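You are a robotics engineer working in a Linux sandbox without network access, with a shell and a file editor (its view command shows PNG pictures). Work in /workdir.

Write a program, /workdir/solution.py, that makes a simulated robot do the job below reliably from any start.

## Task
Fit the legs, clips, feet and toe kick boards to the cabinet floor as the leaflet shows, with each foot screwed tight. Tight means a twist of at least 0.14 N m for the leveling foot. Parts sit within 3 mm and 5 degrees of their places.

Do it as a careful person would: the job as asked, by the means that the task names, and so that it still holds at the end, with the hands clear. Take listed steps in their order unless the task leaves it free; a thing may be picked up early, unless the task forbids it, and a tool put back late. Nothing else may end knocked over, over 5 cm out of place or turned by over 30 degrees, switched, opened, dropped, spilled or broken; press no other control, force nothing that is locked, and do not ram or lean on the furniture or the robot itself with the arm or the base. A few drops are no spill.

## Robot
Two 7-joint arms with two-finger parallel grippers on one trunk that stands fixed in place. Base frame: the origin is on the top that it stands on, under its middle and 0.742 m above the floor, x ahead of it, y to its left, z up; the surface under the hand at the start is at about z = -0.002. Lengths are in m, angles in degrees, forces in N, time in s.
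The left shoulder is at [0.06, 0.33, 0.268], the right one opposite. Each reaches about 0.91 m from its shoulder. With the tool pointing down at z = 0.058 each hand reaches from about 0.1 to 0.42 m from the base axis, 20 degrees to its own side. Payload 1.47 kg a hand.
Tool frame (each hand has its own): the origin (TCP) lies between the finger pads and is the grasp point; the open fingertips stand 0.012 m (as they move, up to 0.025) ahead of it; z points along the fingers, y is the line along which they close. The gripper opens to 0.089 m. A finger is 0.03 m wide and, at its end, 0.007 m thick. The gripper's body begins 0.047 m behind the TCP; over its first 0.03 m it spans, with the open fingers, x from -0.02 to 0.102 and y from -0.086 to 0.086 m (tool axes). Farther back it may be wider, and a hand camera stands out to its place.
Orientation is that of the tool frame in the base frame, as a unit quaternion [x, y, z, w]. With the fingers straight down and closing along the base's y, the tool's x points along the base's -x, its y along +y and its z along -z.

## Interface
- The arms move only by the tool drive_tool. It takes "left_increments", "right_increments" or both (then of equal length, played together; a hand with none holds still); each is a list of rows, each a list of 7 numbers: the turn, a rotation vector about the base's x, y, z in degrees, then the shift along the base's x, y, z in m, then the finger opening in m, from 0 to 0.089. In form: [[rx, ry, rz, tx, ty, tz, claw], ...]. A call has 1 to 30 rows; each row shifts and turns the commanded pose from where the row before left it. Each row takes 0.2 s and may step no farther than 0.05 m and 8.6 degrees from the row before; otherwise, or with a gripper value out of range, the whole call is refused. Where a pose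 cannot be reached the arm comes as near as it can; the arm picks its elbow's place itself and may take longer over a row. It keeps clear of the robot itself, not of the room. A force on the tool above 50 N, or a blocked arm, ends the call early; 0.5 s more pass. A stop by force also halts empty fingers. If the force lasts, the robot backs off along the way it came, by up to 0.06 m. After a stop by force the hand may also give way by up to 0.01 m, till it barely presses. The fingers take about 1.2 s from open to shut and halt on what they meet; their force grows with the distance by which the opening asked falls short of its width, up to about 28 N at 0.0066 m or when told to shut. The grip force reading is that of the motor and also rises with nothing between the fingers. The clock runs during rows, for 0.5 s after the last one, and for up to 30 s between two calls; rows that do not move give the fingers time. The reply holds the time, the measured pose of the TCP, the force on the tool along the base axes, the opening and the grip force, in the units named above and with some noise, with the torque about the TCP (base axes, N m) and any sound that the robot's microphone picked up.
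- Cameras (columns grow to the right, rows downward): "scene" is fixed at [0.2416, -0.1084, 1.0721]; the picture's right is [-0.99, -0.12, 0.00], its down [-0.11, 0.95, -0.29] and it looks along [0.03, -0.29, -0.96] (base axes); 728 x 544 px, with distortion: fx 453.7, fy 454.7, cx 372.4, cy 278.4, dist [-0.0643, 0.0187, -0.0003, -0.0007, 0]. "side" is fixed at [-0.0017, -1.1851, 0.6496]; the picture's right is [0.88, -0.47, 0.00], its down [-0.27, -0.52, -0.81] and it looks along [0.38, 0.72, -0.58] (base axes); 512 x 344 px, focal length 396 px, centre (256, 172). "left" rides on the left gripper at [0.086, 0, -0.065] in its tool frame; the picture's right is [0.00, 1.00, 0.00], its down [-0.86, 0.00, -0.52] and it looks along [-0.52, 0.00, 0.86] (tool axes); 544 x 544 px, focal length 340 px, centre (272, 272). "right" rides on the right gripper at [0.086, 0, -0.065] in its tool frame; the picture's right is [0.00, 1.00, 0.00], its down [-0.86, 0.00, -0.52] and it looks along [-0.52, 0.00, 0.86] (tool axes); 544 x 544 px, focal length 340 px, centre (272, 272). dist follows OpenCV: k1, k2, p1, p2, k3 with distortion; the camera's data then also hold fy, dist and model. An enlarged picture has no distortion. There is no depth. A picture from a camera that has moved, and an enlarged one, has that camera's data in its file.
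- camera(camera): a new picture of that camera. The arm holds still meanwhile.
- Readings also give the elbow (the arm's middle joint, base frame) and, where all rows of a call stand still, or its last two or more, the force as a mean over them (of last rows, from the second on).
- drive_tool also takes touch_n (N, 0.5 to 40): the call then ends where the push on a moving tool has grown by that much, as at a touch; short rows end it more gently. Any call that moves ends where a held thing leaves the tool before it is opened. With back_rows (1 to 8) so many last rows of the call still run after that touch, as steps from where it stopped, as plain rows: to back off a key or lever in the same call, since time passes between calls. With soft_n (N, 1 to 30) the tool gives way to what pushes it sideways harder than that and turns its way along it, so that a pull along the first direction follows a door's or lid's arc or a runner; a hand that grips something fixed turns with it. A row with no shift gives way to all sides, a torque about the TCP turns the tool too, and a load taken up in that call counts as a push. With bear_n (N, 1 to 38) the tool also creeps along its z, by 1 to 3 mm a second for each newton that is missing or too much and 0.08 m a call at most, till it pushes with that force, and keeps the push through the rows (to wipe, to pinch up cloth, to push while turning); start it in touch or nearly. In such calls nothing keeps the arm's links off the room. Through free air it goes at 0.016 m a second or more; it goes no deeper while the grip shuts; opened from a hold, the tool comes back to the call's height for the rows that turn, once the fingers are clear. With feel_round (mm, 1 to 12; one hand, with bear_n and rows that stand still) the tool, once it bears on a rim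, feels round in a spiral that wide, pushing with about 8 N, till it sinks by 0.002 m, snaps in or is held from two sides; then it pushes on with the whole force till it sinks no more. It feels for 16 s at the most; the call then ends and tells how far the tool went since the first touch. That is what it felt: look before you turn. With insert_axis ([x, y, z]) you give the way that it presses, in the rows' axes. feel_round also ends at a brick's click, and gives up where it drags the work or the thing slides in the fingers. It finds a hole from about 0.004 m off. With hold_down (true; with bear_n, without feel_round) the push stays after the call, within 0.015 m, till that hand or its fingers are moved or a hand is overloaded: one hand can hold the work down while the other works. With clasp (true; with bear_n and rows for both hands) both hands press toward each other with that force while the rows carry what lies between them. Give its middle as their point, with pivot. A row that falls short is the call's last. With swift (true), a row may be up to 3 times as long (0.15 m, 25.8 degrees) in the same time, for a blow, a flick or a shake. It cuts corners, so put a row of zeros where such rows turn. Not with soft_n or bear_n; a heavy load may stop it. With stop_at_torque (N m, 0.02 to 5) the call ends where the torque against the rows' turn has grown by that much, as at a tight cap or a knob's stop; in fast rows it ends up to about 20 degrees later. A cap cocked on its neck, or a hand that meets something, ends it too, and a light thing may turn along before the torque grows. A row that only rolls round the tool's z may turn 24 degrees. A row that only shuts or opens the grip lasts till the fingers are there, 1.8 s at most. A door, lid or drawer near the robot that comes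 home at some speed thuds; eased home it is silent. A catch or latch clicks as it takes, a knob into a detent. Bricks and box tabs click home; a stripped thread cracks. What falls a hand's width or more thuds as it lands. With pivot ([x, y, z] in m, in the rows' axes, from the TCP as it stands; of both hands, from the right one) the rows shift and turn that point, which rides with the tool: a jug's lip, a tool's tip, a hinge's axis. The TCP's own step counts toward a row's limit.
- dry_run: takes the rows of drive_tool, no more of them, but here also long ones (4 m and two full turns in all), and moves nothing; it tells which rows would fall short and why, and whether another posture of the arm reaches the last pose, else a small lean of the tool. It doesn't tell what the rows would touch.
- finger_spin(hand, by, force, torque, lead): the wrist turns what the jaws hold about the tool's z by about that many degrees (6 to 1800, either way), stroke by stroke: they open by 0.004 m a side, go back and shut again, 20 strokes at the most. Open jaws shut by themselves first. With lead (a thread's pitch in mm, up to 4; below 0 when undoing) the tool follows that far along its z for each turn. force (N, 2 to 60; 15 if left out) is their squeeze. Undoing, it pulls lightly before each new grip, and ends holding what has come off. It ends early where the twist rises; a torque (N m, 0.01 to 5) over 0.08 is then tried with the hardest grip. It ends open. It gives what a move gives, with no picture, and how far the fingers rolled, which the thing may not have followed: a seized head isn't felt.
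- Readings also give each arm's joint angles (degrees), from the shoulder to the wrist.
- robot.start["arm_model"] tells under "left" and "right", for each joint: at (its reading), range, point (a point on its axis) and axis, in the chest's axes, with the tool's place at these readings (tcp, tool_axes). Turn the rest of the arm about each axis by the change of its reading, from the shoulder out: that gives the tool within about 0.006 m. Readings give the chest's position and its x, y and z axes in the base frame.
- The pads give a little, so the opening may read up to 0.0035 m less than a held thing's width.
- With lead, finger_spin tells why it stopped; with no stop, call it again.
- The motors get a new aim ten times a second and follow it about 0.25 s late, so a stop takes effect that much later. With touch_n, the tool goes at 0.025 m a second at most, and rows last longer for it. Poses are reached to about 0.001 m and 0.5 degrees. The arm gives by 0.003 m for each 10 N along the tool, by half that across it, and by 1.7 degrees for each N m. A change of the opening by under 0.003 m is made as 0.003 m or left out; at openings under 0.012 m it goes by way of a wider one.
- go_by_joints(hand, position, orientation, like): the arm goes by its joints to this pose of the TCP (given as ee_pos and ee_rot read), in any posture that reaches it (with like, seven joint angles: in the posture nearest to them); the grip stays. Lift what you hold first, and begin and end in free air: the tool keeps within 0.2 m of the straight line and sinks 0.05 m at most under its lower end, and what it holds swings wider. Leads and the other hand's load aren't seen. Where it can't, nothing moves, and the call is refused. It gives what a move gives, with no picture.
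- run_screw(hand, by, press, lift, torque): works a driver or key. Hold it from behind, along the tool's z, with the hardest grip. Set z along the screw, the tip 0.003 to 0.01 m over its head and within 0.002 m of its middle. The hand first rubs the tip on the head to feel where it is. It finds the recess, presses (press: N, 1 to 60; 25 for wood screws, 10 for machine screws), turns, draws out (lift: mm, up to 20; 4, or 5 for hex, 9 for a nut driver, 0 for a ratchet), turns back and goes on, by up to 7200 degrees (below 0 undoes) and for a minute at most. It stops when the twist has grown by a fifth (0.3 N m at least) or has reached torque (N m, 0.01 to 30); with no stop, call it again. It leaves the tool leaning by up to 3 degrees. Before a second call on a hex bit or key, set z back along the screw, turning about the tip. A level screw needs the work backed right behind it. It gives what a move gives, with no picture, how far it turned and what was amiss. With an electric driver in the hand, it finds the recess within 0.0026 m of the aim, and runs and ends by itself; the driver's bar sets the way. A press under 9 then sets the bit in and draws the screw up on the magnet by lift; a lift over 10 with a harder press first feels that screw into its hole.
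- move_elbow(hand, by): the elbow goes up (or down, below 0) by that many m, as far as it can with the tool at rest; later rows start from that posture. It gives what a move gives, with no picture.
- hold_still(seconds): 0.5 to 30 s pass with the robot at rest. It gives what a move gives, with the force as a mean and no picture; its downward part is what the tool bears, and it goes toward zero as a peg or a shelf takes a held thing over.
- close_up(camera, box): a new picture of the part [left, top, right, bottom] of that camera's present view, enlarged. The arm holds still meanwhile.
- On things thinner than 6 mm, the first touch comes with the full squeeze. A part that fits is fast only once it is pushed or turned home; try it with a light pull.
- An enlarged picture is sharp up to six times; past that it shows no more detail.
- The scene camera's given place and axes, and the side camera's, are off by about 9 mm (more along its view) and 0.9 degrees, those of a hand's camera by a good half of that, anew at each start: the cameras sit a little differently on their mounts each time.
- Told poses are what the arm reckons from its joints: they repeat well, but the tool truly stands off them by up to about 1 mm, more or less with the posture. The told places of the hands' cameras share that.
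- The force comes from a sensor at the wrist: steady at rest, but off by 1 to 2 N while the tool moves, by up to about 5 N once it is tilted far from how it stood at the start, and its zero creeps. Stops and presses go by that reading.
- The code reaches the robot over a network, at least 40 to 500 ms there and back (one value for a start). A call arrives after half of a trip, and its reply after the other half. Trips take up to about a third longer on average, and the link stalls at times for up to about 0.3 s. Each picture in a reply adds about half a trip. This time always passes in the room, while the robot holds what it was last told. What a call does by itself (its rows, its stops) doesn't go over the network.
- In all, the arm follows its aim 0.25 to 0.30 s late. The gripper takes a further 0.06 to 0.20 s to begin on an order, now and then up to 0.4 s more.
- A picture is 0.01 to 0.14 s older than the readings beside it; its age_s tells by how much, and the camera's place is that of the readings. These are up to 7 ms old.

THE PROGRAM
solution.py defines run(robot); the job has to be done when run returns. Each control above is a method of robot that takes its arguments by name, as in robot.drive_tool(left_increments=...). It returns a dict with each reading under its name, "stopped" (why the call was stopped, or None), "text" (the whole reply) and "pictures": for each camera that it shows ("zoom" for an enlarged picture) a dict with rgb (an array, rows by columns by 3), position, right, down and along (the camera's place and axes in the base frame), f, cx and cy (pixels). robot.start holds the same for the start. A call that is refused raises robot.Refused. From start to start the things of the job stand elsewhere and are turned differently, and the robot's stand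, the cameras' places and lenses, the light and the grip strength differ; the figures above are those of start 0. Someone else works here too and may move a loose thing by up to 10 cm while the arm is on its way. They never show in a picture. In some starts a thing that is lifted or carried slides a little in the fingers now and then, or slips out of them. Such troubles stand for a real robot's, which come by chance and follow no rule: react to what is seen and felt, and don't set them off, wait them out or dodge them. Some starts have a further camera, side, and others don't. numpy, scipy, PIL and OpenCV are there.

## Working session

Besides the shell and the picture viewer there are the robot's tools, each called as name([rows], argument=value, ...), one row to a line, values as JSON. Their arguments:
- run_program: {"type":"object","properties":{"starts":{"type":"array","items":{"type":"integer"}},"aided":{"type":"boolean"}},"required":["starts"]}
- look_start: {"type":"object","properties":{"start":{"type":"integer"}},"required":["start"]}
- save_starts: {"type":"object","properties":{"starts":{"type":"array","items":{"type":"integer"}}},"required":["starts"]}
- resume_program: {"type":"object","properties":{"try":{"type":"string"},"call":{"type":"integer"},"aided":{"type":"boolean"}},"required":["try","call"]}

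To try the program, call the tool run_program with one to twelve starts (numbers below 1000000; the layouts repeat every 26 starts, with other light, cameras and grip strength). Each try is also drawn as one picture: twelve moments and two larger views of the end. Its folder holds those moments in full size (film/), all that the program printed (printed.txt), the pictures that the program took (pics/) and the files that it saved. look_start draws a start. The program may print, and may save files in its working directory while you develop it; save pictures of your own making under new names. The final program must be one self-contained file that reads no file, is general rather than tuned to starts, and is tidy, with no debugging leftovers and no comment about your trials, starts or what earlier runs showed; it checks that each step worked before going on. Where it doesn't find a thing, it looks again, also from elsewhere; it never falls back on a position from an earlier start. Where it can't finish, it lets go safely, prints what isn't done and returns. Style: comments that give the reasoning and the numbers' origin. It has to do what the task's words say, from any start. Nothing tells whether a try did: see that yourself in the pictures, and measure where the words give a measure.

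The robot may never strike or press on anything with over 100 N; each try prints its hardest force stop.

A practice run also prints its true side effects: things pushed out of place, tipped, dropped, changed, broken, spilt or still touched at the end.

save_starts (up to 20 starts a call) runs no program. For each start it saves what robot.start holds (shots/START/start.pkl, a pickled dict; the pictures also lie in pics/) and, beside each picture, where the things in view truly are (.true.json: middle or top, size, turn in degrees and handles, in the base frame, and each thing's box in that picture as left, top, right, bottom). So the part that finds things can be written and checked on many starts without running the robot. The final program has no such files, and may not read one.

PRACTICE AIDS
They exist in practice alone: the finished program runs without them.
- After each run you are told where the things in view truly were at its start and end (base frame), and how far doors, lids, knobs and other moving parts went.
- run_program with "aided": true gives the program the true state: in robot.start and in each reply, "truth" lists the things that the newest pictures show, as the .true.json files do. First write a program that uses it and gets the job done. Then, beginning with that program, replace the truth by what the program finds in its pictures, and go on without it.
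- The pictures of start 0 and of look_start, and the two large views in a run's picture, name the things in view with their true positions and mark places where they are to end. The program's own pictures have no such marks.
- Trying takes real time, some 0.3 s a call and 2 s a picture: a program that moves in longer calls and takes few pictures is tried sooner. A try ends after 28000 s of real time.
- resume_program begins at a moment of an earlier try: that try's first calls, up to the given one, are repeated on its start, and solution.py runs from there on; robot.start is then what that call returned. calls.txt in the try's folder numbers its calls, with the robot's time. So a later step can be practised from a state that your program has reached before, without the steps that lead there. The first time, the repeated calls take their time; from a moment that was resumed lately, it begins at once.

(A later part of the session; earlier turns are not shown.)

```bash
cd /workdir && cat src/40_vision.py; cat dev/h_log.py dev/ls.sh dev/h_rest.py dev/build.py
```

```text
# ---------------------------------------------------------------- seeing

# Colours as ranges of log(red / green), log(blue / green) and log(green), less the green mat's:
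# that takes out the light and the camera's cast. Read from pictures of each material.
COLOURS = {'mat': ((-0.10, -0.05, -1.0), (0.05, 0.03, 0.4)),
           'wood': ((0.18, -0.45, -0.8), (0.50, -0.14, 0.8)),
           'black': ((0.13, 0.03, -3.0), (0.25, 0.14, 0.05)),
           'grey': ((0.11, 0.06, -0.1), (0.22, 0.14, 0.5)),
           'white': ((0.12, -0.02, 0.35), (0.25, 0.17, 1.2))}
COLOUR_FADE = np.float32([0.06, 0.05, 0.3])  # Beyond its range a colour fades out over this.
ABOVE = np.array([0, 0, 3000.0])
CORNERS = np.array(list(itertools.product((-1, 1), repeat=3)))


def tones(rgb):
    red, green, blue = cv2.split(np.log(cv2.GaussianBlur(np.float32(rgb), (0, 0), 0.9) + 4))
    return np.dstack([red - green, blue - green, green])


def faint(brightness):
    """The step in grey levels that counts as half an edge; the grain makes a third of it."""
    return 3 + 0.065 * brightness


def sample(image, pixels):
    """The image at these sub-pixel places (a 2D array of them)."""
    return cv2.remap(image, np.float32(pixels), None, cv2.INTER_LINEAR,
                     borderMode=cv2.BORDER_REPLICATE)


def told_pose(picture):
    pose = shift(*1000 * np.array(picture['position']))
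    axes = np.array([picture['right'], picture['down'], picture['along']]).T
    pose[:3, :3] = Rotation.from_matrix(axes).as_matrix()
    return pose


class Camera:
    """A hand's camera: where it is said to sit, how far it is off that, and how it shows the mat."""

    def __init__(self, picture, tool):
        self.mount = inv(tool) @ told_pose(picture)
        self.f, self.centre = picture['f'], np.array([picture['cx'], picture['cy']])
        self.error = np.eye(4)
        self.mats = []

    def mat_tone(self, tone):
        """The cast stays the same, but the exposure changes from picture to picture."""
        tone = tone[::4, ::4]
        green = (tone[..., 0] + tone[..., 1] < -0.18) & (tone[..., 0] < -0.06)
        if green.mean() > 0.15 or not self.mats:
            self.mats.append(np.median(tone[green], 0))
        return np.float32([*np.median(self.mats, 0)[:2], self.mats[-1][2]])


class View:
    """A picture, with the robot's own parts (balls) marked in it."""

    def __init__(self, picture, camera, balls):
        self.camera, self.told = camera, told_pose(picture)
        # The told centre counts from the picture's corner, OpenCV from its first pixel's middle.
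        self.f, self.centre = picture['f'], np.array([picture['cx'], picture['cy']]) - 0.5
        self.shape = picture['rgb'].shape[1::-1]
        tone = tones(picture['rgb'])
        self.tone = tone - camera.mat_tone(tone)
        # Grey parts can be just as bright as the mat, so hue gets more weight than brightness.
        mix = np.float32([[0.33, 0.33, 0.33], [1.5, -1.5, 0], [0, -0.8, 0.8]])
        self.image = cv2.GaussianBlur(np.float32(picture['rgb']), (0, 0), 0.7) @ mix.T
        self.balls = balls
        self.mark_robot()

    def mark_robot(self):
        self.robot_depth = np.full(self.tone.shape[:2], 1e4, np.float32)
        pixels, depths = self.project(self.balls[:, :3])
        for i in np.argsort(-depths):
            radius = 1.15 * self.balls[i, 3]
            if depths[i] > 2 * radius and np.abs(pixels[i]).max() < 5000:
                cv2.circle(self.robot_depth, tuple(map(int, pixels[i])),
                           int(radius * self.f / depths[i]), float(depths[i]), -1)

    def pose(self):
        return self.told @ self.camera.error

    def project(self, points):
        pose = self.pose()
        local = (points - pose[:3, 3]) @ pose[:3, :3]
        return local[..., :2] / np.maximum(local[..., 2:], 1) * self.f + self.centre, local[..., 2]

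    def sees(self, points, blocks=()):
        """Which points are in the picture and hidden neither by the robot nor by these blocks."""
        pixels, depths = self.project(points)
        seen = ((pixels > 4) & (pixels < np.subtract(self.shape, 5))).all(1) & (depths > 20)
        if seen.any():
            seen &= depths < sample(self.robot_depth, pixels[None].round())[0]
            eye, middle = self.pose()[:3, 3], points.mean(0)
            line, spread = unit(middle - eye), norm(points - middle, axis=1).max()
            for block in blocks:
                off = block.pose[:3, 3] - eye
                if norm(off - off @ line * line) < spread + norm(block.half):
                    seen &= ~block.hides(points, eye, -0.5)
        return seen

    def likeness(self, colour, pixels=None):
        """From 0 to 1, how well the picture has this colour: all over, or at these places."""
        tone = self.tone if pixels is None else sample(self.tone, pixels)
        low, high = np.float32(COLOURS[colour])
        beyond = np.maximum(low - tone, tone - high) / COLOUR_FADE
        return np.clip(1 - np.maximum(np.maximum(beyond[..., 0], beyond[..., 1]), beyond[..., 2]),
                       0, 1)

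    def outline(self, kind, pose, blocks):
        if not self.sees(apply(pose, kind.skin[::7])).any():
            return (), ()
        points, across = kind.outline(pose, self.pose()[:3, 3])
        seen = self.sees(points, blocks)
        return points[seen], across[seen]

    def evidence(self, kind, known, table):
        """For the coarse search, a small picture and the matrix that projects into it. It holds
        the kind's colour, the heading of level edges (as cosine and sine of twice the angle) and
        a weight, which is 0 on the robot and on what the known things account for."""
        weight = self.robot_depth > 5000
        for thing in known:
            covered = np.zeros(weight.shape, np.uint8)
            for block in thing.blocks():
                pixels, depths = self.project(apply(block.pose, block.half * CORNERS))
                if depths.min() > 10 and block.pose[2, 3] > table:
                    cv2.fillConvexPoly(covered, cv2.convexHull(np.int32(pixels)), 1)
            if kind.colour not in thing.kind.marks and thing.kind is not LEAFLET:
                covered[cv2.dilate(self.likeness(kind.colour), np.ones((7, 7))) > 0.5] = 0
            weight &= cv2.dilate(covered, np.ones((3, 3))) == 0
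        pose = self.pose()
        size = min(int(self.shape[0] * (pose[2, 3] - table) / self.f * 2 / kind.grain), 544)
        scale = size / self.shape[0]
        image, like, weight = (cv2.resize(np.float32(each), None, fx=scale, fy=scale,
                                          interpolation=cv2.INTER_AREA)
                               for each in (self.image, self.likeness(kind.colour), weight))
        f, (cx, cy) = self.f * scale, (self.centre + 0.5) * scale - 0.5
        v, u = np.indices(like.shape, np.float32)[..., None]
        du, dv = cv2.Sobel(image, -1, 1, 0) / 4, cv2.Sobel(image, -1, 0, 1) / 4
        right, down, along = np.complex64(pose[0, :3] + 1j * pose[1, :3])
        edge = ((du * right + dv * down - (du * (u - cx) + dv * (v - cy)) / f * along) ** 2).sum(2)
        edge /= np.abs(edge) + faint(image[..., 0]) ** 2
        return (np.float32(np.dstack([like, edge.real, edge.imag, weight > 0]) * weight[..., None]),
                np.array([[f, 0, cx], [0, f, cy], [0, 0, 1]]) @ inv(pose)[:3])

    def find_edges(self, points, across, colour, reach):
        """For each point: how far across (mm) the picture's edge is, how clear it is (0 to 1)
        and how large a pixel is there. Near edges with the thing's colour inside are preferred."""
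        pixel = self.project(points)[1] / self.f
        reach = np.maximum(reach, 2.5 * pixel)
        count = int(np.clip(np.median(reach / pixel), 5, 30))
        steps = np.arange(-count - 1, count + 2) / count
        offsets = steps * reach[:, None]
        pixels = self.project(points[:, None] + offsets[..., None] * across[:, None])[0]
        # The contrast over two pixels, averaged along the edge to quieten the grain.
        way = unit(pixels[:, -1:] - pixels[:, :1])
        side = 2 * way[..., ::-1] * [1, -1]
        span = way * np.maximum(reach / count / pixel, 1)[:, None, None]
        contrast = norm(sum(sample(self.image, pixels + k * side + span)
                            - sample(self.image, pixels + k * side - span)
                            for k in (-1, 0, 1)), axis=2) / 3
        before, here, after = contrast[:, :-2], contrast[:, 1:-1], contrast[:, 2:]
        weak = faint(sample(self.image, pixels[:, 1:-1])[..., 0])
        clear = (here >= before) * (here > after) * here ** 2 / (here ** 2 + weak ** 2)
        inside = self.likeness(colour, pixels[:, 1:-1] - 1.5 * span)
        pick = (clear * (0.5 + inside) * np.exp(-1.5 * steps[1:-1] ** 2)).argmax(1)
        pick = np.arange(len(points)), pick
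        peak = (before - after)[pick] / (2 * (before + after - 2 * here)[pick] - 1e-6)
        return offsets[:, 1:-1][pick] + np.clip(peak, -1, 1) * reach / count, clear[pick], pixel


def levers(frame, points, across):
    """How far each point goes across its edge for a unit step in each of a frame's six ways."""
    points, across = (points - frame[:3, 3]) @ frame[:3, :3], across @ frame[:3, :3]
    return np.c_[across, np.radians(np.cross(points, across))]


def fit(kind, pose, views, blocks, play, reaches, frame=None, cameras=()):
    """Moves a thing till its edges lie on those in the views (Gauss-Newton), and returns its pose.

    play: how far off it may be in the six ways of `frame` (by default level, at its middle).
    reaches: how far to look for edges in each round.  cameras: their errors are fitted too.
    """
    frame = shift(*Thing(kind, pose).middle()) if frame is None else frame
    # The task gives a hand camera's error as about 5 mm and 0.5 degrees.
    firmness = np.concatenate([play, *[(4, 4, 4, 0.5, 0.5, 0.5)] * len(cameras)]) ** -2.0
    state = np.concatenate([np.zeros(6), *[step_to(np.eye(4), each.error) for each in cameras]])
    in_frame = inv(frame) @ pose
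    for reach in reaches:
        rows, misses, weights, scales = [], [], [], []
        for view in views:
            points, across = view.outline(kind, pose, blocks)
            if len(points) < 8:
                continue
            miss, clear, pixel = view.find_edges(points, across, kind.colour, reach)
            rows.append(np.hstack([levers(frame, points, across),
                                   *[-levers(view.pose(), points, across) * (each is view.camera)
                                     for each in cameras]]))
            misses.append(miss)
            # An edge is found to about a pixel, and the shapes are right to about 0.3 mm.
            weights.append(clear / (pixel ** 2 + 0.3 ** 2))
            scales.append(np.maximum(reach / 3, 0.7 * pixel))
        if not rows:
            break
        rows = np.vstack(rows)
        misses, weights, scales = map(np.concatenate, (misses, weights, scales))
        step = np.zeros(len(state))
        for width in (3, 1.5, 1, 1):  # Edges that disagree with the rest count less and less.
            weighted = rows.T * weights / (1 + ((misses - rows @ step) / scales / width) ** 2) ** 2
            step = np.linalg.solve(weighted @ rows + np.diag(firmness),
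                                   weighted @ misses - firmness * state)
        state += step
        pose = frame @ moved(np.eye(4), state[:6]) @ in_frame
        for camera, error in zip(cameras, state[6:].reshape(-1, 6)):
            camera.error = moved(np.eye(4), error)
    return pose


def edge_match(kind, pose, views, blocks, rough=False):
    """From 0 to 1, how much of the thing's outline the views show in place."""
    slack = kind.grain * (0.75 if rough else 0.25)
    # Edges are summed by their heading, so that one long line doesn't pass for a whole outline.
    # A handful of points proves nothing either, so ten misses are added.
    found, wanted = np.zeros((2, 2)), 5 * np.eye(2)
    for view in views:
        points, across = view.outline(kind, pose, blocks)
        if len(points) >= 8:
            miss, clear, pixel = view.find_edges(points, across, kind.colour, 2 * slack)
            hits = clear * np.exp(-0.5 * (miss / np.maximum(pixel, slack)) ** 2)
            found += across[:, :2].T * hits @ across[:, :2]
            wanted += across[:, :2].T @ across[:, :2]
    return np.sqrt(abs(det(found)) / det(wanted))


def match(kind, pose, views, blocks, rough=False):
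    """From 0 to 1, how well the views show the thing there: edges in place, and colours right."""
    views = [view for view in views if view.sees(apply(pose, kind.skin[::7])).any()]
    shares = []
    for colour in kind.marks:
        values = []
        for view in views:
            marks = kind.tops(colour, pose, view.pose()[:3, 3])
            marks = marks[view.sees(marks, blocks)]
            if len(marks):
                values.extend(view.likeness(colour, view.project(marks[None])[0])[0])
        shares += [np.mean(values)] if values else []
    return edge_match(kind, pose, views, blocks, rough) * np.mean(shares or [0])


def guesses(kind, views, known, table, area):
    """For each way that a kind of thing can lie, its likeliest poses in an area (two corners).

    The views are laid over each other on level planes. On the plane through a real edge or top
    face they agree, and there the thing's outline is tried at each place and heading.
    """
    grain = kind.grain
    rim = int(kind.size * 0.75 / grain) + 2
    low = np.array(area[0]) - rim * grain
    nx, ny = (np.subtract(area[1], area[0]) / grain).astype(int) + 1
    evidence = [view.evidence(kind, known, table) for view in views]

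    @functools.cache
    def plane(level):
        grid = np.array([[grain, 0, low[0]], [0, grain, low[1]],
                         [0, 0, table + level * grain], [0, 0, 1]])
        *sums, weight = cv2.split(sum(
            cv2.warpPerspective(image, lens @ grid, (nx + 2 * rim, ny + 2 * rim),
                                flags=cv2.INTER_LINEAR | cv2.WARP_INVERSE_MAP)
            for image, lens in evidence))
        return np.array(sums) / (weight + 0.5)

    def at(points):
        for i, j, level in np.round(points / grain).astype(int) + [rim, rim, 0]:
            yield plane(level)[:, j:j + ny, i:i + nx]

    for rest in kind.rests:
        points, across = kind.outline(rest, ABOVE)
        tops = kind.tops(kind.colour, rest, ABOVE)[:24]
        some = np.random.default_rng(0).permutation(len(points))[:70]
        period = 360 / kind.spins if abs(rest[2, 2]) > 0.99 else 360
        best, best_yaw = np.zeros((2, ny, nx), np.float32)
        for yaw in np.arange(0, period, np.degrees(3 * grain / kind.size)):
            spin = turn('z', yaw)
            angles = np.float32(2 * (np.arctan2(across[some, 1], across[some, 0]) + np.radians(yaw)))
            edges = sum(cell[1] * np.cos(angle) + cell[2] * np.sin(angle)
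                        for cell, angle in zip(at(apply(spin, points[some])), angles)) / len(some)
            score = edges * sum(cell[0] for cell in at(apply(spin, tops))) / len(tops)
            best_yaw[score > best] = yaw
            best = np.maximum(best, score)
        peaks = np.argwhere((best == cv2.dilate(best, np.ones((7, 7)))) & (best > 0.04))
        yield [shift(area[0][0] + i * grain, area[0][1] + j * grain, table)
               @ turn('z', float(best_yaw[j, i])) @ rest
               for j, i in peaks[np.argsort(-best[tuple(peaks.T)])[:80]]]
# ---- dev logging hook
import pickle,time,traceback
_LOG=None; _ST=dict(t=0,n=0,truth={},views=[],F=None)
def _log(*a): print('%4d %6.1f'%(_ST['n'],_ST['t']),*a,file=_LOG,flush=True)
def _f(v,k=1): return ' '.join(('%%.%df'%k)%x for x in np.ravel(v))
def _p(T): return '[%s|%.1f t%.1f]'%(_f(T[:3,3]),heading(T),np.degrees(np.arccos(min(abs(T[2,2]),1))))
class _Robot:
    def __init__(s,r): s.r=r; s.start=r.start; s.Refused=r.Refused
    def __getattr__(s,name):
        def f(**k):
            _ST['n']+=1
            try: rep=getattr(s.r,name)(**k)
            except s.Refused as e: _log('REFUSED',name,e,'from',_f(_ST['J'].mover.busy.joints),'to',_f(np.array(k.get('like',0))*_ST['J'].mover.busy.signs),'w',_ST['J'].mover.busy.width); raise
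            _ST['t']=rep.get('time_s',_ST['t']); h=k.get('hand') or next((x[:-11] for x in k if x.endswith('_increments')),None)
            if rep.get('truth') and rep.get('pictures'): _ST['truth']=rep['truth']
            if h and h+'_ee_pos' in rep:
                T=shift(*1000*np.array(rep[h+'_ee_pos'])); T[:3,:3]=Rotation.from_quat(rep[h+'_ee_rot']).as_matrix()
                rows=k.get(h+'_increments'); o={a:b for a,b in k.items() if a in('touch_n','bear_n','stop_at_torque','feel_round','soft_n')}
                _log('  ',h[0],'go' if rows is None else 'd%d(%s)'%(len(rows),_f(np.sum(rows,0)[2:6]*[1,1e3,1e3,1e3])),' '.join('%s%s'%(a[:2],b) for a,b in o.items()),_p(T),'F',_f(rep[h+'_force']),'T%.2f'%rep[h+'_torque'][2],'w%.1f'%(1000*rep[h+'_gripper_width']),'STOP '+rep['stopped'][:60]+(' .. '+rep['stopped'][60:260] if 'feel_round' in k else '') if rep['stopped'] else '',*[l for l in rep['text'].split('\n') if l.startswith('heard')])
            return rep
        return f
def _wrap(cls,name,show):
    g=getattr(cls,name)
    def f(s,*a,**k):
        before=show(s,None,*a) if show else _log('==',name,*[x.kind.name+_p(x.pose) if isinstance(x,Thing) else x.name if isinstance(x,(Arm,Kind)) else 'g%d'%[i for G in GRIPS.values() for i,q in enumerate(G) if q is x][0] if isinstance(x,Grip) else _p(x) if isinstance(x,np.ndarray) and x.shape==(4,4) else '' for x in a])
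        r=g(s,*a,**k)
        if show: show(s,(before,r),*a)
        return r
    setattr(cls,name,f)
def _true(t):
    c=[(1000*np.array(x['centre']),x) for x in _ST['truth'] if x['name'].split()[-1]==t.kind.name.split()[-1]]
    if not c: return ''
    c,x=min(c,key=lambda c:norm(c[0]-t.middle())); return 'true-est %s tilt %s'%(_f(c-t.middle()),x['tilt'])
def _confirm(s,r,t,views):
    if r is None: return t.pose
    _log('  confirm',t.kind.name,r[1],'m%.2f'%match(t.kind,t.pose,views,s.blocks(t)),'step',_f(step_to(r[0],t.pose)),_true(t))
def _hold(s,r,arm,view):
    if r is None: return arm.grip.tool
    m=shift(*arm.held.kind.middle); T=arm.tool@inv(arm.grip.tool)
    _log('  hold m%.2f slid %.1f'%(edge_match(arm.held.kind,T,[view],()),r[1]),'step',_f(step_to(inv(r[0])@m,inv(arm.grip.tool)@m)[[0,1,2,4]]),_true(Thing(arm.held.kind,T)))
def _pic(s,r,arm,*a):
    if r is None: return
    v=r[1]; S=s.scene
    _ST['views'].append(dict(n=_ST['n'],arm=arm.name,pic={k:x for k,x in _ST['pic'].items() if k!='rgb'},png=cv2.imencode('.png',_ST['pic']['rgb'],[cv2.IMWRITE_PNG_COMPRESSION,1])[1],balls=np.float32(v.balls),tool=arm.tool,error=v.camera.error,table=S.table,truth=_ST['truth'],
        things=[(t.kind.name,t.pose,t.seat is not None) for t in S.things],held=S.things.index(arm.held) if arm.held else None,hold=arm.grip and inv(arm.grip.tool),grip=arm.grip and tuple(arm.grip),home=[t.home for t in S.things]))
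_vi=View.__init__
def _vinit(s,p,*a): _ST['pic']=p; _vi(s,p,*a)
View.__init__=_vinit
def _survey(s,r):
    if r is None: return _log('== survey')
    _log('table %.2f'%s.scene.table,*[_f(step_to(np.eye(4),c.error),2)+';' for c in s.cameras.values()])
    for t in s.scene.things: _log('  ',t.kind.name,_p(t.pose))
_wrap(Scene,'confirm',_confirm); _wrap(Fitter,'check_hold',_hold); _wrap(Watcher,'picture',_pic); _wrap(Watcher,'survey',_survey)
def _plan(s,r,p):
    if r is None: _log('==',_ST['nm'],p.arm.name,p.thing.kind.name+_p(p.thing.pose),'g%d'%[i for i,q in enumerate(GRIPS[p.thing.kind]) if q is p.grip][0],_p(p.goal))
for _n in 'fit_part finish move_aside slide_floor'.split():
    _wrap(Fitter,_n,lambda s,r,p,n=_n:(_ST.update(nm=n),_plan(s,r,p)))
for _n in 'set_in set_down'.split(): _wrap(Fitter,_n,None)
def _refresh(s,r,*a):
    if r is None: return list(s.things)
    _log('  refresh',len(a[0]),'views; gone',*[t.kind.name+_p(t.pose) for t in r[0] if t not in s.things],'new',*[t.kind.name+_p(t.pose)+'S'*(t.seat is not None) for t in s.things if t not in r[0]])
_wrap(Scene,'refresh',_refresh)
_si=Setback.__init__
def _sinit(s,m): _log('!! SETBACK',m); _si(s,m)
Setback.__init__=_sinit
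_ji=Job.__init__
def _jinit(s,r): _ST['J']=s; _ji(s,r)
Job.__init__=_jinit
_run=run
def run(robot):
    global _LOG
    _LOG=open('log.txt','w'); t=time.time(); c=time.process_time()
    try: _run(_Robot(robot))
    except Exception as e: _log(traceback.format_exc()); print('CRASH',repr(e)[:200])
    _log('end real %.0f cpu %.0f'%(time.time()-t,time.process_time()-c)); pickle.dump(_ST['views'],open('views.pkl','wb'))
#!/bin/bash
# ls.sh RUN : short account of each start
for d in /workdir/runs/$1_start*; do echo "--- $(basename $d) $(tail -n1 $d/log.txt)"; grep -c "== fit_part" $d/log.txt | tr '\n' ' '; grep "SETBACK\|REFUSED\|Error\| fe[0-9]\|refresh.*\[" $d/log.txt | sed 's/d1(0.0 0.0 0.0 0.0)//' | cut -c1-${W:-150} | head -${N:-8}; tail -n1 $d/printed.txt | cut -c1-150; done
# ---- dev: restore state from a logged view
def restore(robot,run,n):
    V=pickle.load(open(f'/workdir/runs/{run}/views.pkl','rb')); r=[v for v in V if v['n']<=n][-1]
    KK={k.name:k for k in (FLOOR,LEG,CLIP,FOOT,BOARD,HOLDER,STAND,LEAFLET)}
    F=Fitter.__new__(Fitter); S=F.scene=Scene(); M=F.mover=Mover(robot,S); W=F.watcher=Watcher.__new__(Watcher); W.mover,W.scene,W.overview,W.cameras=M,S,[],{}
    F.planner=Planner(M,S,W)
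    S.unseen=[]; S.table=r['table']; S.things=[Thing(KK[a],p) for a,p,s in r['things']]; S.floor=S.things[0]
    for t,(a,p,s) in zip(S.things,r['things']):
        if s: t.seat=min(SEATS[t.kind],key=lambda q:apart(S.floor.pose@q,p)); t.home=True
    for a in M.arms:
        vs=[v for v in V if v['arm']==a.name]; c=W.cameras[a]=Camera(vs[0]['pic'],vs[0]['tool']); c.error=vs[-1]['error']
        for v in vs[:5]: c.mat_tone(tones(cv2.imdecode(v['png'],1)))
        a.opening=a.width
        if a.name==r['arm']:
            arm=a
            if r['held'] is not None:
                a.held=S.things[r['held']]; a.hold=r['hold']; a.grip=next(g for g in GRIPS[a.held.kind] if np.allclose(g.tool,r['grip'])); a.opening=0
    return F,arm
import glob,sys
src='\n\n'.join(open(f).read() for f in sorted(glob.glob('/workdir/src/*.py')))
open('/workdir/dev/sol.py','w').write(src)
if len(sys.argv)>1:
    for h in sys.argv[1:]:
        if h!='final': src+='\n\n'+open(f'/workdir/dev/{h}.py').read()
    open('/workdir/solution.py','w').write(src)
print(src.count('\n'),'lines')
```

```bash
cd /workdir && for s in 0 7 8 13; do echo "--- $s"; grep "REFUSED" runs/018_start$s/log.txt | cut -c1-330 | awk 'NR<=4'; done; echo; grep -n "==\|!!" runs/018_start7/log.txt | cut -c1-150 | head -70
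```

```text
--- 0
 115  201.8 REFUSED go_by_joints it found no way there; nothing moved from 104.1 -40.1 -13.2 152.9 170.6 -66.5 157.6 to 39.1 -44.9 -5.7 153.8 86.0 4.3 20.8 w 30.0
 116  201.8 REFUSED go_by_joints it found no way there; nothing moved from 104.1 -40.1 -13.2 152.9 170.6 -66.5 157.6 to 40.1 -50.2 -1.9 150.5 90.8 7.5 27.6 w 30.0
 117  201.8 REFUSED go_by_joints it found no way there; nothing moved from 104.1 -40.1 -13.2 152.9 170.6 -66.5 157.6 to 35.0 -50.1 -4.5 147.9 88.3 7.3 27.2 w 30.0
 118  201.8 REFUSED go_by_joints it found no way there; nothing moved from 104.1 -40.1 -13.2 152.9 170.6 -66.5 157.6 to 40.0 -49.2 -5.1 151.0 88.8 9.1 27.7 w 30.0
--- 7
 508 1089.3 REFUSED go_by_joints it found no way there; nothing moved from -27.4 -20.7 -6.3 125.8 95.9 -14.0 -44.7 to -0.2 -15.1 -7.4 122.8 61.0 14.4 -72.7 w 43.5
 509 1089.3 REFUSED go_by_joints it found no way there; nothing moved from -27.4 -20.7 -6.3 125.8 95.9 -14.0 -44.7 to 12.0 -11.5 -11.4 119.8 47.1 25.3 -94.7 w 43.5
 510 1089.3 REFUSED go_by_joints it found no way there; nothing moved from -27.4 -20.7 -6.3 125.8 95.9 -14.0 -44.7 to 15.0 -14.6 -9.2 113.8 46.9 36.6 -94.7 w 43.5
 511 1089.3 REFUSED go_by_joints it found no way there; nothing moved from -27.4 -20.7 -6.3 125.8 95.9 -14.0 -44.7 to 15.2 -12.7 -9.6 119.8 50.2 33.9 -92.7 w 43.5
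--- 8
 107  223.0 REFUSED go_by_joints it found no way there; nothing moved from 133.2 -58.9 -33.8 143.4 146.5 -67.9 -158.9 to 50.8 -44.5 -17.8 143.2 72.8 -0.4 -147.4 w 29.9
 109  225.8 REFUSED go_by_joints it found no way there; nothing moved from 110.8 -70.9 -33.2 132.2 140.4 -60.3 -160.2 to 39.6 -50.5 -17.5 137.6 69.7 3.4 -148.0 w 29.9
 110  225.8 REFUSED go_by_joints it found no way there; nothing moved from 110.8 -70.9 -33.2 132.2 140.4 -60.3 -160.2 to 43.1 -51.1 -17.9 133.4 73.4 6.0 -154.3 w 29.9
 111  225.8 REFUSED go_by_joints it found no way there; nothing moved from 110.8 -70.9 -33.2 132.2 140.4 -60.3 -160.2 to 43.4 -52.1 -15.7 138.1 72.3 8.3 -145.3 w 29.9
--- 13
 180  309.7 REFUSED go_by_joints it found no way there; nothing moved from 53.9 2.1 -7.2 124.6 -2.9 33.4 6.0 to 40.5 7.9 -5.6 112.6 -80.0 -14.0 51.6 w 30.0
 181  309.7 REFUSED go_by_joints it found no way there; nothing moved from 53.9 2.1 -7.2 124.6 -2.9 33.4 6.0 to 49.7 -0.3 -11.0 127.4 -74.0 -7.9 42.6 w 30.0
 182  309.7 REFUSED go_by_joints it found no way there; nothing moved from 53.9 2.1 -7.2 124.6 -2.9 33.4 6.0 to 52.6 17.4 -8.0 110.7 -97.2 -5.7 69.3 w 30.0
 183  309.7 REFUSED go_by_joints it found no way there; nothing moved from 53.9 2.1 -7.2 124.6 -2.9 33.4 6.0 to 43.8 6.4 -4.9 109.4 -75.9 -16.7 50.8 w 30.0

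2:   1    1.7 == survey
62:  83  143.8 == fit_part right leg[152.0 139.0 -9.4|64.2 t0.0] g0 [-90.0 -52.3 21.0|0.0 t0.0]
77:  97  202.2 == set_in right [393.4 -182.5 11.6|93.9 t0.0]
85: 103  215.1 == fit_part left leg[337.3 173.5 -9.4|31.2 t0.0] g0 [90.0 52.3 21.0|0.0 t0.0]
103: 121  253.2 == set_in left [277.9 -10.3 11.6|93.8 t0.0]
111: 127  265.5 == fit_part left leg[340.2 247.6 -9.4|42.2 t0.0] g0 [90.0 -52.3 21.0|0.0 t0.0]
125: 140  292.6 == set_in left [381.8 -3.0 11.6|93.9 t0.0]
133: 146  305.4 == fit_part right leg[160.0 -140.7 -9.4|33.4 t0.0] g0 [-90.0 52.3 21.0|0.0 t0.0]
150: 163  342.9 == set_in right [289.5 -189.6 11.6|93.9 t0.0]
158: 169  355.2 == fit_part right clip[221.1 -526.8 -9.4|-139.5 t0.0] g0 [-90.0 -52.3 39.0|-90.0 t0.0]
173: 183  383.2 == set_in right [393.3 -181.6 29.6|3.8 t0.0]
183: 191  404.0 == fit_part right clip[481.4 -448.0 -9.4|-92.9 t0.0] g4 [-90.0 52.3 39.0|90.0 t0.0]
197: 204  433.2 == set_in right [290.4 -189.5 29.6|-176.1 t0.0]
207: 212  454.1 == fit_part right clip[397.5 -533.1 -9.4|11.1 t0.0] g0 [90.0 -52.3 39.0|-90.0 t0.0]
215: 220  473.1 !! SETBACK a clip slipped out of the fingers
231: 234  492.1 == fit_part right clip[393.0 -534.5 -9.4|7.2 t0.0] g0 [90.0 -52.3 39.0|-90.0 t0.0]
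247: 249  528.0 == set_in right [381.0 -2.3 29.6|3.9 t0.0]
257: 257  549.1 == fit_part right clip[342.5 -558.8 -9.4|100.4 t0.0] g0 [90.0 52.3 39.0|90.0 t0.0]
272: 271  577.5 == set_in right [278.2 -9.9 29.6|-176.3 t0.0]
282: 279  598.5 == fit_part right foot[95.0 -519.9 -9.9|11.8 t1.1] g0 [-90.0 -52.3 86.0|0.0 t0.0]
290: 287  614.5 !! SETBACK a foot is not where it was
307: 301  638.4 == fit_part right foot[420.3 -391.9 -4.0|11.8 t0.8] g0 [-90.0 -52.3 86.0|0.0 t0.0]
323: 317  672.3 == set_in right [393.3 -181.6 76.6|3.7 t0.0]
330: 322  683.0 == finish right foot[393.7 -182.3 88.7|93.7 t0.0] g0 [-90.0 -52.3 86.0|0.0 t0.0]
429: 418  887.8 == fit_part right foot[414.9 -456.6 -9.4|0.0 t0.0] g0 [-90.0 52.3 86.0|0.0 t0.0]
443: 431  914.8 == set_in right [290.9 -189.6 76.6|-176.0 t0.0]
450: 436  925.7 == finish right foot[290.9 -189.8 88.7|93.8 t0.0] g0 [-90.0 52.3 86.0|0.0 t0.0]
512: 495 1061.2 == fit_part right foot[-4.5 -477.5 -5.6|-24.1 t51.0] g0 [90.0 -52.3 86.0|0.0 t0.0]
525: 508 1089.3 !! SETBACK go_by_joints was refused: it found no way there; nothing moved
527: 509 1089.3 !! SETBACK go_by_joints was refused: it found no way there; nothing moved
529: 510 1089.3 !! SETBACK go_by_joints was refused: it found no way there; nothing moved
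531: 511 1089.3 !! SETBACK go_by_joints was refused: it found no way there; nothing moved
533: 512 1089.3 !! SETBACK go_by_joints was refused: it found no way there; nothing moved
535: 513 1089.3 !! SETBACK go_by_joints was refused: it found no way there; nothing moved
536: 513 1089.3 !! SETBACK the right arm has no clear way
537: 513 1089.3 == set_down right [299.9 250.0 -9.4|0.0 t0.0]
539: 514 1089.3 !! SETBACK go_by_joints was refused: it found no way there; nothing moved
554: 535 1131.8 == fit_part left foot[299.9 250.0 -9.4|0.0 t0.0] g0 [90.0 -52.3 86.0|0.0 t0.0]
571: 552 1169.6 == set_in left [383.5 -2.4 76.6|-176.2 t0.0]
578: 557 1180.0 == finish left foot[383.8 -2.5 86.0|93.9 t0.0] g0 [90.0 -52.3 86.0|0.0 t0.0]
706: 682 1413.9 == move_aside right foot[181.3 -410.9 -5.6|-174.7 t51.0] g8 [286.4 250.0 -5.6|0.0 t51.0]
720: 697 1475.7 !! SETBACK go_by_joints was refused: it found no way there; nothing moved
722: 698 1475.7 !! SETBACK go_by_joints was refused: it found no way there; nothing moved
724: 699 1475.7 !! SETBACK go_by_joints was refused: it found no way there; nothing moved
726: 700 1475.7 !! SETBACK go_by_joints was refused: it found no way there; nothing moved
728: 701 1475.7 !! SETBACK go_by_joints was refused: it found no way there; nothing moved
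730: 702 1475.7 !! SETBACK go_by_joints was refused: it found no way there; nothing moved
731: 702 1475.7 !! SETBACK the right arm has no clear way
732: 702 1475.7 == set_down right [181.0 -410.8 -5.6|4.1 t51.0]
747: 720 1514.6 == move_aside right foot[180.9 -411.3 -5.6|3.8 t51.0] g8 [286.4 250.0 -5.6|0.0 t51.0]
758: 731 1569.1 !! SETBACK go_by_joints was refused: it found no way there; nothing moved
760: 732 1569.1 !! SETBACK go_by_joints was refused: it found no way there; nothing moved
762: 733 1569.1 !! SETBACK go_by_joints was refused: it found no way there; nothing moved
764: 734 1569.1 !! SETBACK go_by_joints was refused: it found no way there; nothing moved
766: 735 1569.1 !! SETBACK go_by_joints was refused: it found no way there; nothing moved
768: 736 1569.1 !! SETBACK go_by_joints was refused: it found no way there; nothing moved
769: 736 1569.1 !! SETBACK the right arm has no clear way
770: 736 1569.1 == set_down right [180.7 -411.0 -5.6|3.2 t51.0]
786: 755 1608.2 == move_aside right foot[179.7 -410.4 -5.6|2.4 t51.0] g23 [286.4 250.0 -5.6|0.0 t51.0]
798: 767 1663.8 !! SETBACK go_by_joints was refused: it found no way there; nothing moved
800: 768 1663.8 !! SETBACK go_by_joints was refused: it found no way there; nothing moved
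802: 769 1663.8 !! SETBACK go_by_joints was refused: it found no way there; nothing moved
804: 770 1663.8 !! SETBACK go_by_joints was refused: it found no way there; nothing moved
806: 771 1663.8 !! SETBACK go_by_joints was refused: it found no way there; nothing moved
808: 772 1663.8 !! SETBACK go_by_joints was refused: it found no way there; nothing moved
809: 772 1663.8 !! SETBACK the right arm has no clear way
810: 772 1663.8 == set_down right [179.6 -410.7 -5.6|1.3 t51.0]
812: 773 1663.8 !! SETBACK go_by_joints was refused: it found no way there; nothing moved
814: 774 1663.8 !! SETBACK go_by_joints was refused: it found no way there; nothing moved
816: 775 1663.8 !! SETBACK go_by_joints was refused: it found no way there; nothing moved
```

```bash
cd /workdir && head -c 900 runs/018_start7/calls.txt; echo; grep -c . runs/018_start7/calls.txt; grep -n "go_by" runs/018_start7/calls.txt | sed -n '60,64p' | cut -c1-300; sed -n 512,556p runs/018_start7/log.txt | cut -c1-200; ls runs/018_start7
```

```text
1 1.7 s drive_tool
2 4.7 s go_by_joints
3 6.0 s hold_still
4 9.5 s go_by_joints
5 10.8 s hold_still
6 11.1 s camera
7 14.7 s go_by_joints
8 16.0 s hold_still
9 16.3 s camera
10 18.9 s go_by_joints
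11 20.2 s hold_still
12 20.5 s camera
13 23.4 s go_by_joints
14 24.7 s hold_still
15 25.0 s camera
16 28.0 s go_by_joints
17 29.3 s hold_still
18 29.6 s camera
19 32.3 s go_by_joints
20 33.6 s hold_still
21 33.9 s camera
22 37.8 s go_by_joints
23 39.2 s hold_still
24 39.5 s camera
25 43.0 s go_by_joints
26 46.3 s go_by_joints
27 47.6 s hold_still
28 50.0 s go_by_joints
29 51.3 s hold_still
30 51.5 s camera
31 54.4 s go_by_joints
32 55.6 s hold_still
33 56.0 s camera
34 58.4 s go_by_joints
35 59.7 s hold_still
36 60.0 s camera
37 62.6 s go_by_joints
38 63.9 s hold_still
39 64.2 s camera
40 66.6 s go_by_joints
41 67.9 s hold_still
42 68.2 s camera
43 70.7 s go_by_joints
44 72.1 s hold_still
45 72
752
258:258 553.4 s go_by_joints
259:259 555.6 s go_by_joints
267:267 572.6 s go_by_joints
281:281 603.2 s go_by_joints
282:282 605.0 s go_by_joints
 495 1061.2 == fit_part right foot[-4.5 -477.5 -5.6|-24.1 t51.0] g0 [90.0 -52.3 86.0|0.0 t0.0]
 496 1065.2    r go  [545.1 -467.3 278.4|15.4 t51.7] F 1.7 0.7 0.2 T-0.12 w59.7 
 497 1067.3    r go  [257.5 -683.2 169.8|-110.1 t39.0] F 1.9 -0.3 -0.9 T-0.17 w59.7 
 498 1069.2    r go  [29.7 -492.1 164.7|156.2 t50.7] F 0.0 -2.3 -1.2 T-0.23 w59.7 
 500 1070.5   confirm foot True m0.53 step 0.8 -1.8 -0.0 -0.0 -0.0 0.4 true-est 0.2 0.8 -0.4 tilt 51
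 501 1075.8    r d20(0.3 0.7 -1.9 -97.6) to5 [29.7 -494.0 66.8|155.8 t51.3] F 0.2 -2.1 -1.1 T-0.22 w59.7 
 502 1075.8   confirm foot True m0.58 step 0.1 -0.3 -0.0 -0.0 -0.0 0.3 true-est 0.2 1.0 -0.4 tilt 51
 503 1079.2    r d10(0.5 0.7 -0.3 -42.3) to5 [30.1 -495.0 24.4|156.8 t51.0] F 0.0 -2.2 -1.1 T-0.22 w59.7 
 504 1081.4    r d1(0.0 0.0 0.0 0.0)  [30.1 -494.9 24.7|156.8 t51.0] F 0.0 -2.1 -0.9 T-0.22 w43.5 
 505 1083.9    r d8(0.0 0.0 0.0 140.0)  [30.4 -494.4 165.0|156.7 t50.8] F 0.2 -2.3 -1.6 T-0.22 w43.5 
 506 1086.9    r go  [80.5 -742.0 390.1|164.6 t57.4] F 2.7 -1.7 -1.7 T-0.39 w43.5 
 507 1089.3    r go  [407.1 -725.2 469.5|-123.3 t73.3] F 3.7 -0.8 -0.5 T-0.33 w43.5 
 508 1089.3 REFUSED go_by_joints it found no way there; nothing moved from -27.4 -20.7 -6.3 125.8 95.9 -14.0 -44.7 to -0.2 -15.1 -7.4 122.8 61.0 14.4 -72.7 w 43.5
 508 1089.3 !! SETBACK go_by_joints was refused: it found no way there; nothing moved
 509 1089.3 REFUSED go_by_joints it found no way there; nothing moved from -27.4 -20.7 -6.3 125.8 95.9 -14.0 -44.7 to 12.0 -11.5 -11.4 119.8 47.1 25.3 -94.7 w 43.5
 509 1089.3 !! SETBACK go_by_joints was refused: it found no way there; nothing moved
 510 1089.3 REFUSED go_by_joints it found no way there; nothing moved from -27.4 -20.7 -6.3 125.8 95.9 -14.0 -44.7 to 15.0 -14.6 -9.2 113.8 46.9 36.6 -94.7 w 43.5
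 510 1089.3 !! SETBACK go_by_joints was refused: it found no way there; nothing moved
 511 1089.3 REFUSED go_by_joints it found no way there; nothing moved from -27.4 -20.7 -6.3 125.8 95.9 -14.0 -44.7 to 15.2 -12.7 -9.6 119.8 50.2 33.9 -92.7 w 43.5
 511 1089.3 !! SETBACK go_by_joints was refused: it found no way there; nothing moved
 512 1089.3 REFUSED go_by_joints it found no way there; nothing moved from -27.4 -20.7 -6.3 125.8 95.9 -14.0 -44.7 to 18.5 -14.8 -8.0 121.8 50.1 29.7 -90.6 w 43.5
 512 1089.3 !! SETBACK go_by_joints was refused: it found no way there; nothing moved
 513 1089.3 REFUSED go_by_joints it found no way there; nothing moved from -27.4 -20.7 -6.3 125.8 95.9 -14.0 -44.7 to 12.5 -13.5 -10.4 114.0 48.3 35.8 -92.5 w 43.5
 513 1089.3 !! SETBACK go_by_joints was refused: it found no way there; nothing moved
 513 1089.3 !! SETBACK the right arm has no clear way
 513 1089.3 == set_down right [299.9 250.0 -9.4|0.0 t0.0]
 514 1089.3 REFUSED go_by_joints it found no way there; nothing moved from -27.4 -20.7 -6.3 125.8 95.9 -14.0 -44.7 to 18.0 1.1 -4.1 101.2 48.9 28.2 5.3 w 43.5
 514 1089.3 !! SETBACK go_by_joints was refused: it found no way there; nothing moved
 515 1095.1    r go  [680.2 -390.7 529.8|-74.6 t75.1] F 2.7 0.0 -0.4 T0.03 w43.5 
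 516 1097.0    r go  [628.2 35.4 487.1|-26.2 t57.6] F 0.4 0.4 -0.1 T0.02 w43.5 
 517 1099.0    r go  [299.4 250.0 178.3|0.0 t0.3] F 0.0 0.7 -0.9 T0.01 w43.5 
 519 1106.6    r d27(0.1 -0.4 -0.2 -132.4) to4 [300.2 250.2 46.3|-0.1 t0.2] F 0.0 0.9 -0.5 T0.02 w43.5 
 520 1108.6    r d8(0.1 -0.3 -0.2 -11.9) to2.5 [300.2 250.8 41.3|-0.1 t0.2] F 0.2 0.7 0.3 T0.00 w43.5 STOP stopped in row 6 (right hand): the force on the tool changed
 521 1110.0    r d1(0.0 0.0 0.0 0.0)  [300.2 250.8 41.2|-0.1 t0.2] F 0.1 0.7 -0.4 T0.00 w59.1 
 522 1112.1    r d6(0.1 -0.3 -0.8 137.2)  [300.0 248.8 178.4|0.3 t0.2] F 0.3 0.7 -0.5 T0.02 w59.1 
 523 1114.9    r go  [414.8 -260.7 486.2|-117.9 t10.3] F 0.1 0.4 -0.3 T0.02 w59.7 
 524 1117.3    r go  [371.7 -726.1 320.3|179.8 t0.2] F 0.2 0.9 -0.2 T0.02 w59.1 
 527 1121.9    r go  [408.3 -760.2 320.5|-90.0 t0.2] F 0.3 0.9 -0.3 T0.01 w59.7 
 530 1126.4    r go  [442.1 -724.2 320.4|0.0 t0.2] F 0.1 0.6 -0.2 T0.01 w59.7 
 533 1130.5    r go  [406.2 -579.5 288.4|90.2 t20.2] F 0.9 0.5 -0.5 T-0.04 w59.1 
 535 1131.8   confirm cabinet floor True m0.48 step -0.4 -1.1 -0.0 0.0 -0.0 -0.1 true-est 0.0 2.3 -0.1 tilt 0
 535 1131.8   refresh 4 views; gone new
 535 1131.8 == fit_part left foot[299.9 250.0 -9.4|0.0 t0.0] g0 [90.0 -52.3 86.0|0.0 t0.0]
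 536 1135.3    l d1(0.0 0.0 0.0 0.0)  [26.9 701.6 361.4|95.0 t0.1] F -0.6 -0.3 -0.4 T0.01 w59.9 
 537 1138.5    r go  [27.1 -700.9 362.0|-95.1 t0.3] F 0.2 0.7 -0.1 T0.01 w59.7 
calls.txt
film
film.png
log.txt
pics
printed.txt
solution.py
views.pkl
```

```bash
cd /workdir && cat dev/h_x.py | head -30; sed -n '175,181p' runs/018_start13/calls.txt; grep -n "^ 17[5-9] \|^ 180 " runs/018_start13/log.txt | cut -c1-200; grep -n "==\|!!\|refresh" runs/018_start13/log.txt | grep -v "was refused" | cut -c1-170
```

```text
def _run(robot):
    F,arm=restore(robot,'013_start13',165); S,M,W=F.scene,F.mover,F.watcher
    seat=SEATS[CLIP][0]; place=S.floor.pose@seat; leg=min(S.all(LEG),key=lambda l:apart(l.pose,place))
    T0=arm.tool
    def look():
        M.drive(arm,T0,T0@shift(-52))
        top=leg.pose@shift(z=85)
        v=[W.picture(arm),W.picture(arm,(top[:3,3]+(arm.tool@arm.hold)[:3,3])/2,150)]
        F.check_hold(arm,v)
        p=fit(LEG,leg.pose,v,S.blocks(leg),(3,3,0.003,2,2,2),(6,4,3,2,1,1),frame=top); m=match(LEG,p,v,S.blocks(leg))
        _log('leg top',_f(step_to(place@shift(z=67),p@shift(z=85))[:3]),'%.2f'%m); leg.pose=p
        M.drive(arm,T0)
        if m>.3: return moved(place,np.r_[step_to(place,p@shift(z=85))[:2],0,0,0,0])@inv(arm.hold)
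    for dx,dy in (-3,0),(0,3),(3,0),(0,-3),(-2,0),(0,2),(2,0),(0,-2),(-1.4,0),(0,1.4),(1.4,0),(0,-1.4),(-.8,0),(0,.8),(0,0),(0,0):
        s=look()
        if s is None: break
        seated=shift(dx,dy)@s
        M.drive(arm,shift(z=73)@seated,pace=6); M.drive(arm,shift(z=70)@seated,pace=2); f0,t0=arm.force,arm.torque; a0=step_to(s,arm.tool)
        M.rise(arm,-7,pace=1); _log('RES',dx,dy,'from',_f(a0[:2]),'at',_f(step_to(s,arm.tool)[:3]-[0,0,67]),'F',_f(arm.force-f0),'T',_f(arm.torque-t0,2),'T0',_f(t0,2))
        M.rise(arm,12,pace=3)
    M.drive(arm,shift(z=73)@seated,pace=2,touch_n=5)
    for i in range(12): M.rise(arm,-3,pace=1); _log('RES',_f(step_to(seated,arm.tool)-[0,0,67,0,0,0]),_f(arm.force),_f(arm.torque,2))
175 303.0 s drive_tool
176 303.1 s camera
177 306.0 s drive_tool
178 307.4 s drive_tool
179 309.7 s drive_tool
180 313.6 s go_by_joints
181 317.5 s go_by_joints
160: 175  303.0    r d19(-0.9 -0.6 -0.7 -93.4) to5 [433.1 60.3 117.1|42.8 t19.9] F 0.0 -0.4 -0.1 T0.01 w46.0 
161: 176  303.0   confirm leg True m0.52 step 0.2 -0.3 0.0 -0.0 0.0 0.2 true-est 0.0 0.1 -0.1 tilt 0
162: 177  306.0    r d11(0.2 -0.3 -0.5 -47.1) to5 [432.9 59.9 69.5|43.0 t20.1] F -0.1 -0.4 -0.1 T0.01 w46.0 
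163: 178  307.4    r d1(0.0 0.0 0.0 0.0)  [432.8 60.0 70.3|43.1 t20.1] F -0.1 -0.4 0.1 T0.01 w30.0 
164: 179  309.7    r d8(0.0 0.0 0.0 140.0)  [432.6 60.1 210.2|43.0 t20.1] F -0.1 -0.3 -0.7 T-0.01 w30.0 
165: 180  309.7 REFUSED go_by_joints it found no way there; nothing moved from 53.9 2.1 -7.2 124.6 -2.9 33.4 6.0 to 40.5 7.9 -5.6 112.6 -80.0 -14.0 51.6 w 30.0
166: 180  309.7 !! SETBACK go_by_joints was refused: it found no way there; nothing moved
1:   0    0.0 == survey
58:  77  115.1 == fit_part right leg[308.5 157.4 -4.4|46.6 t0.0] g0 [-90.0 -52.3 21.0|0.0 t0.0]
67:  86  160.3 !! SETBACK a leg slipped out of the fingers
83: 100  178.1   refresh 4 views; gone new leg[311.3 159.2 -4.4|46.2 t0.0]
84: 100  178.1 == fit_part right leg[297.8 96.9 -4.4|77.6 t0.0] g0 [-90.0 -52.3 21.0|0.0 t0.0]
99: 114  204.4 == set_in right [421.2 -255.2 16.6|95.8 t0.0]
107: 120  215.6 == fit_part right leg[411.4 120.0 -4.4|55.1 t0.0] g0 [-90.0 52.3 21.0|0.0 t0.0]
121: 133  239.3 == set_in right [317.3 -265.5 16.6|95.8 t0.0]
129: 139  250.3 == fit_part right leg[433.0 60.8 -4.4|44.2 t0.0] g0 [90.0 -52.3 21.0|0.0 t0.0]
133: 143  256.2 !! SETBACK the hand met something on its way down
142: 155  271.2   refresh 4 views; gone new
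143: 155  271.2 == fit_part right leg[433.0 60.8 -4.4|43.6 t0.0] g0 [90.0 -52.3 21.0|0.0 t0.0]
147: 159  278.3 !! SETBACK the hand met something on its way down
156: 171  293.2   refresh 4 views; gone new
157: 171  293.2 == fit_part right leg[433.0 60.8 -4.4|43.6 t0.0] g1 [90.0 -52.3 21.0|0.0 t0.0]
178: 186  313.6 !! SETBACK the right arm has no clear way
179: 186  313.6 == set_down right [130.0 -110.0 -4.4|0.0 t0.0]
192: 204  344.0   refresh 4 views; gone new
193: 204  344.0 == fit_part left leg[130.0 -110.0 -4.4|0.0 t0.0] g0 [90.0 52.3 21.0|0.0 t0.0]
212: 223  377.6 == set_in left [297.9 -87.5 16.6|95.7 t0.0]
222: 231  392.1 == fit_part left leg[311.2 159.2 -4.4|46.6 t0.0] g0 [90.0 -52.3 21.0|0.0 t0.0]
236: 244  415.3 == set_in left [402.1 -77.2 16.6|95.8 t0.0]
245: 251  428.1 == fit_part right clip[230.8 -666.8 -4.4|-111.7 t0.0] g0 [-90.0 -52.3 39.0|-90.0 t0.0]
262: 268  458.0 == set_in right [420.7 -255.8 34.6|5.7 t0.0]
272: 276  477.0 == fit_part right clip[90.8 -568.6 -4.4|-3.9 t0.0] g0 [-90.0 52.3 39.0|90.0 t0.0]
286: 289  499.8 == set_in right [317.1 -265.2 34.6|-174.2 t0.0]
296: 297  518.7 == fit_part right clip[490.8 -575.4 -4.4|-74.4 t0.0] g0 [90.0 -52.3 39.0|-90.0 t0.0]
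310: 310  543.5 == set_in right [403.0 -76.0 34.6|5.8 t0.0]
320: 318  563.0 == fit_part right clip[409.6 -569.1 -4.4|-177.3 t0.0] g0 [90.0 52.3 39.0|90.0 t0.0]
325: 323  573.1 !! SETBACK a clip is not where it was
340: 336  589.4   refresh 4 views; gone clip[409.1 -568.9 -4.4|-177.1 t0.0] new clip[396.7 -643.4 -4.4|173.1 t0.0]
341: 336  589.4 == fit_part right clip[396.7 -643.4 -4.4|173.1 t0.0] g0 [90.0 52.3 39.0|90.0 t0.0]
355: 349  620.9 == set_in right [298.6 -86.1 34.6|-174.3 t0.0]
365: 357  640.3 == fit_part right foot[291.5 -600.7 -4.5|0.0 t1.5] g0 [-90.0 -52.3 86.0|0.0 t0.0]
380: 371  668.3 == set_in right [421.2 -255.0 81.6|-174.2 t0.0]
388: 377  678.5 == finish right foot[421.7 -255.7 90.7|95.7 t0.0] g0 [-90.0 -52.3 86.0|0.0 t0.0]
471: 457  855.5 == fit_part right foot[493.9 -665.2 -4.2|-0.1 t1.9] g0 [-90.0 52.3 86.0|0.0 t0.0]
485: 470  880.9 == set_in right [318.3 -265.5 81.6|-174.1 t0.0]
492: 475  890.3 == finish right foot[318.2 -265.7 90.2|95.8 t0.0] g0 [-90.0 52.3 86.0|0.0 t0.0]
571: 551 1056.2 == fit_part right foot[187.0 -496.7 -1.9|-171.3 t52.3] g0 [90.0 -52.3 86.0|0.0 t0.0]
588: 567 1090.5 == set_in right [402.9 -76.8 81.6|5.9 t0.0]
596: 573 1101.0 == finish right foot[402.3 -76.5 90.0|95.9 t0.0] g0 [90.0 -52.3 86.0|0.0 t0.0]
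696: 670 1288.9 == move_aside right foot[267.4 -468.6 17.5|-81.4 t90.0] g11 [330.4 130.4 -0.6|45.0 t51.0]
710: 684 1317.8 == set_down right [330.4 130.4 -0.6|45.0 t51.0]
716: 690 1332.4 == fit_part right foot[330.4 130.4 -0.6|45.0 t51.0] g3 [90.0 52.3 86.0|0.0 t0.0]
725: 699 1349.7 !! SETBACK stopped in row 8 (right hand): the held thing left the tool; the commanded pose is now the measured one
727: 700 1350.5 !! SETBACK a foot slipped out of the fingers
738: 713 1366.6   refresh 4 views; gone new foot[284.6 82.9 30.6|-168.2 t0.0]
739: 713 1366.6 !! SETBACK no foot can be found and reached
750: 725 1390.7   refresh 4 views; gone new
751: 725 1390.7 !! SETBACK no foot can be found and reached
764: 737 1413.1   refresh 4 views; gone new
765: 737 1413.1 !! SETBACK no foot can be found and reached
778: 749 1435.4   refresh 4 views; gone new
779: 749 1435.4 !! SETBACK no foot can be found and reached
782: 755 1450.3 !! SETBACK the right arm has no clear way
799: 767 1478.3   refresh 4 views; gone clip[405.6 -75.0 34.6|4.3 t0.0] new
834: 821 1554.8   refresh 20 views; gone new
835: 821 1554.8 !! SETBACK no clip can be found and reached
848: 833 1586.5   refresh 4 views; gone new
882: 886 1658.7   refresh 20 views; gone new
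883: 886 1658.7 !! SETBACK no clip can be found and reached
896: 898 1691.0   refresh 4 views; gone new
930: 951 1764.2   refresh 20 views; gone new
931: 951 1764.2 !! SETBACK no clip can be found and reached
944: 963 1795.7   refresh 4 views; gone new
978:1016 1870.0   refresh 20 views; gone new
979:1016 1870.0 !! SETBACK no clip can be found and reached
992:1028 1901.3   refresh 4 views; gone new
1026:1081 1974.8   refresh 20 views; gone new
1027:1081 1974.8 !! SETBACK no clip can be found and reached
1040:1093 2007.0   refresh 4 views; gone new
1074:1146 2079.0   refresh 20 views; gone new
1075:1146 2079.0 !! SETBACK no clip can be found and reached
1088:1158 2110.3   refresh 4 views; gone new
1122:1211 2182.3   refresh 20 views; gone new
1123:1211 2182.3 !! SETBACK no clip can be found and reached
1136:1223 2215.4   refresh 4 views; gone new
1170:1276 2290.2   refresh 20 views; gone new
1171:1276 2290.2 !! SETBACK no clip can be found and reached
```

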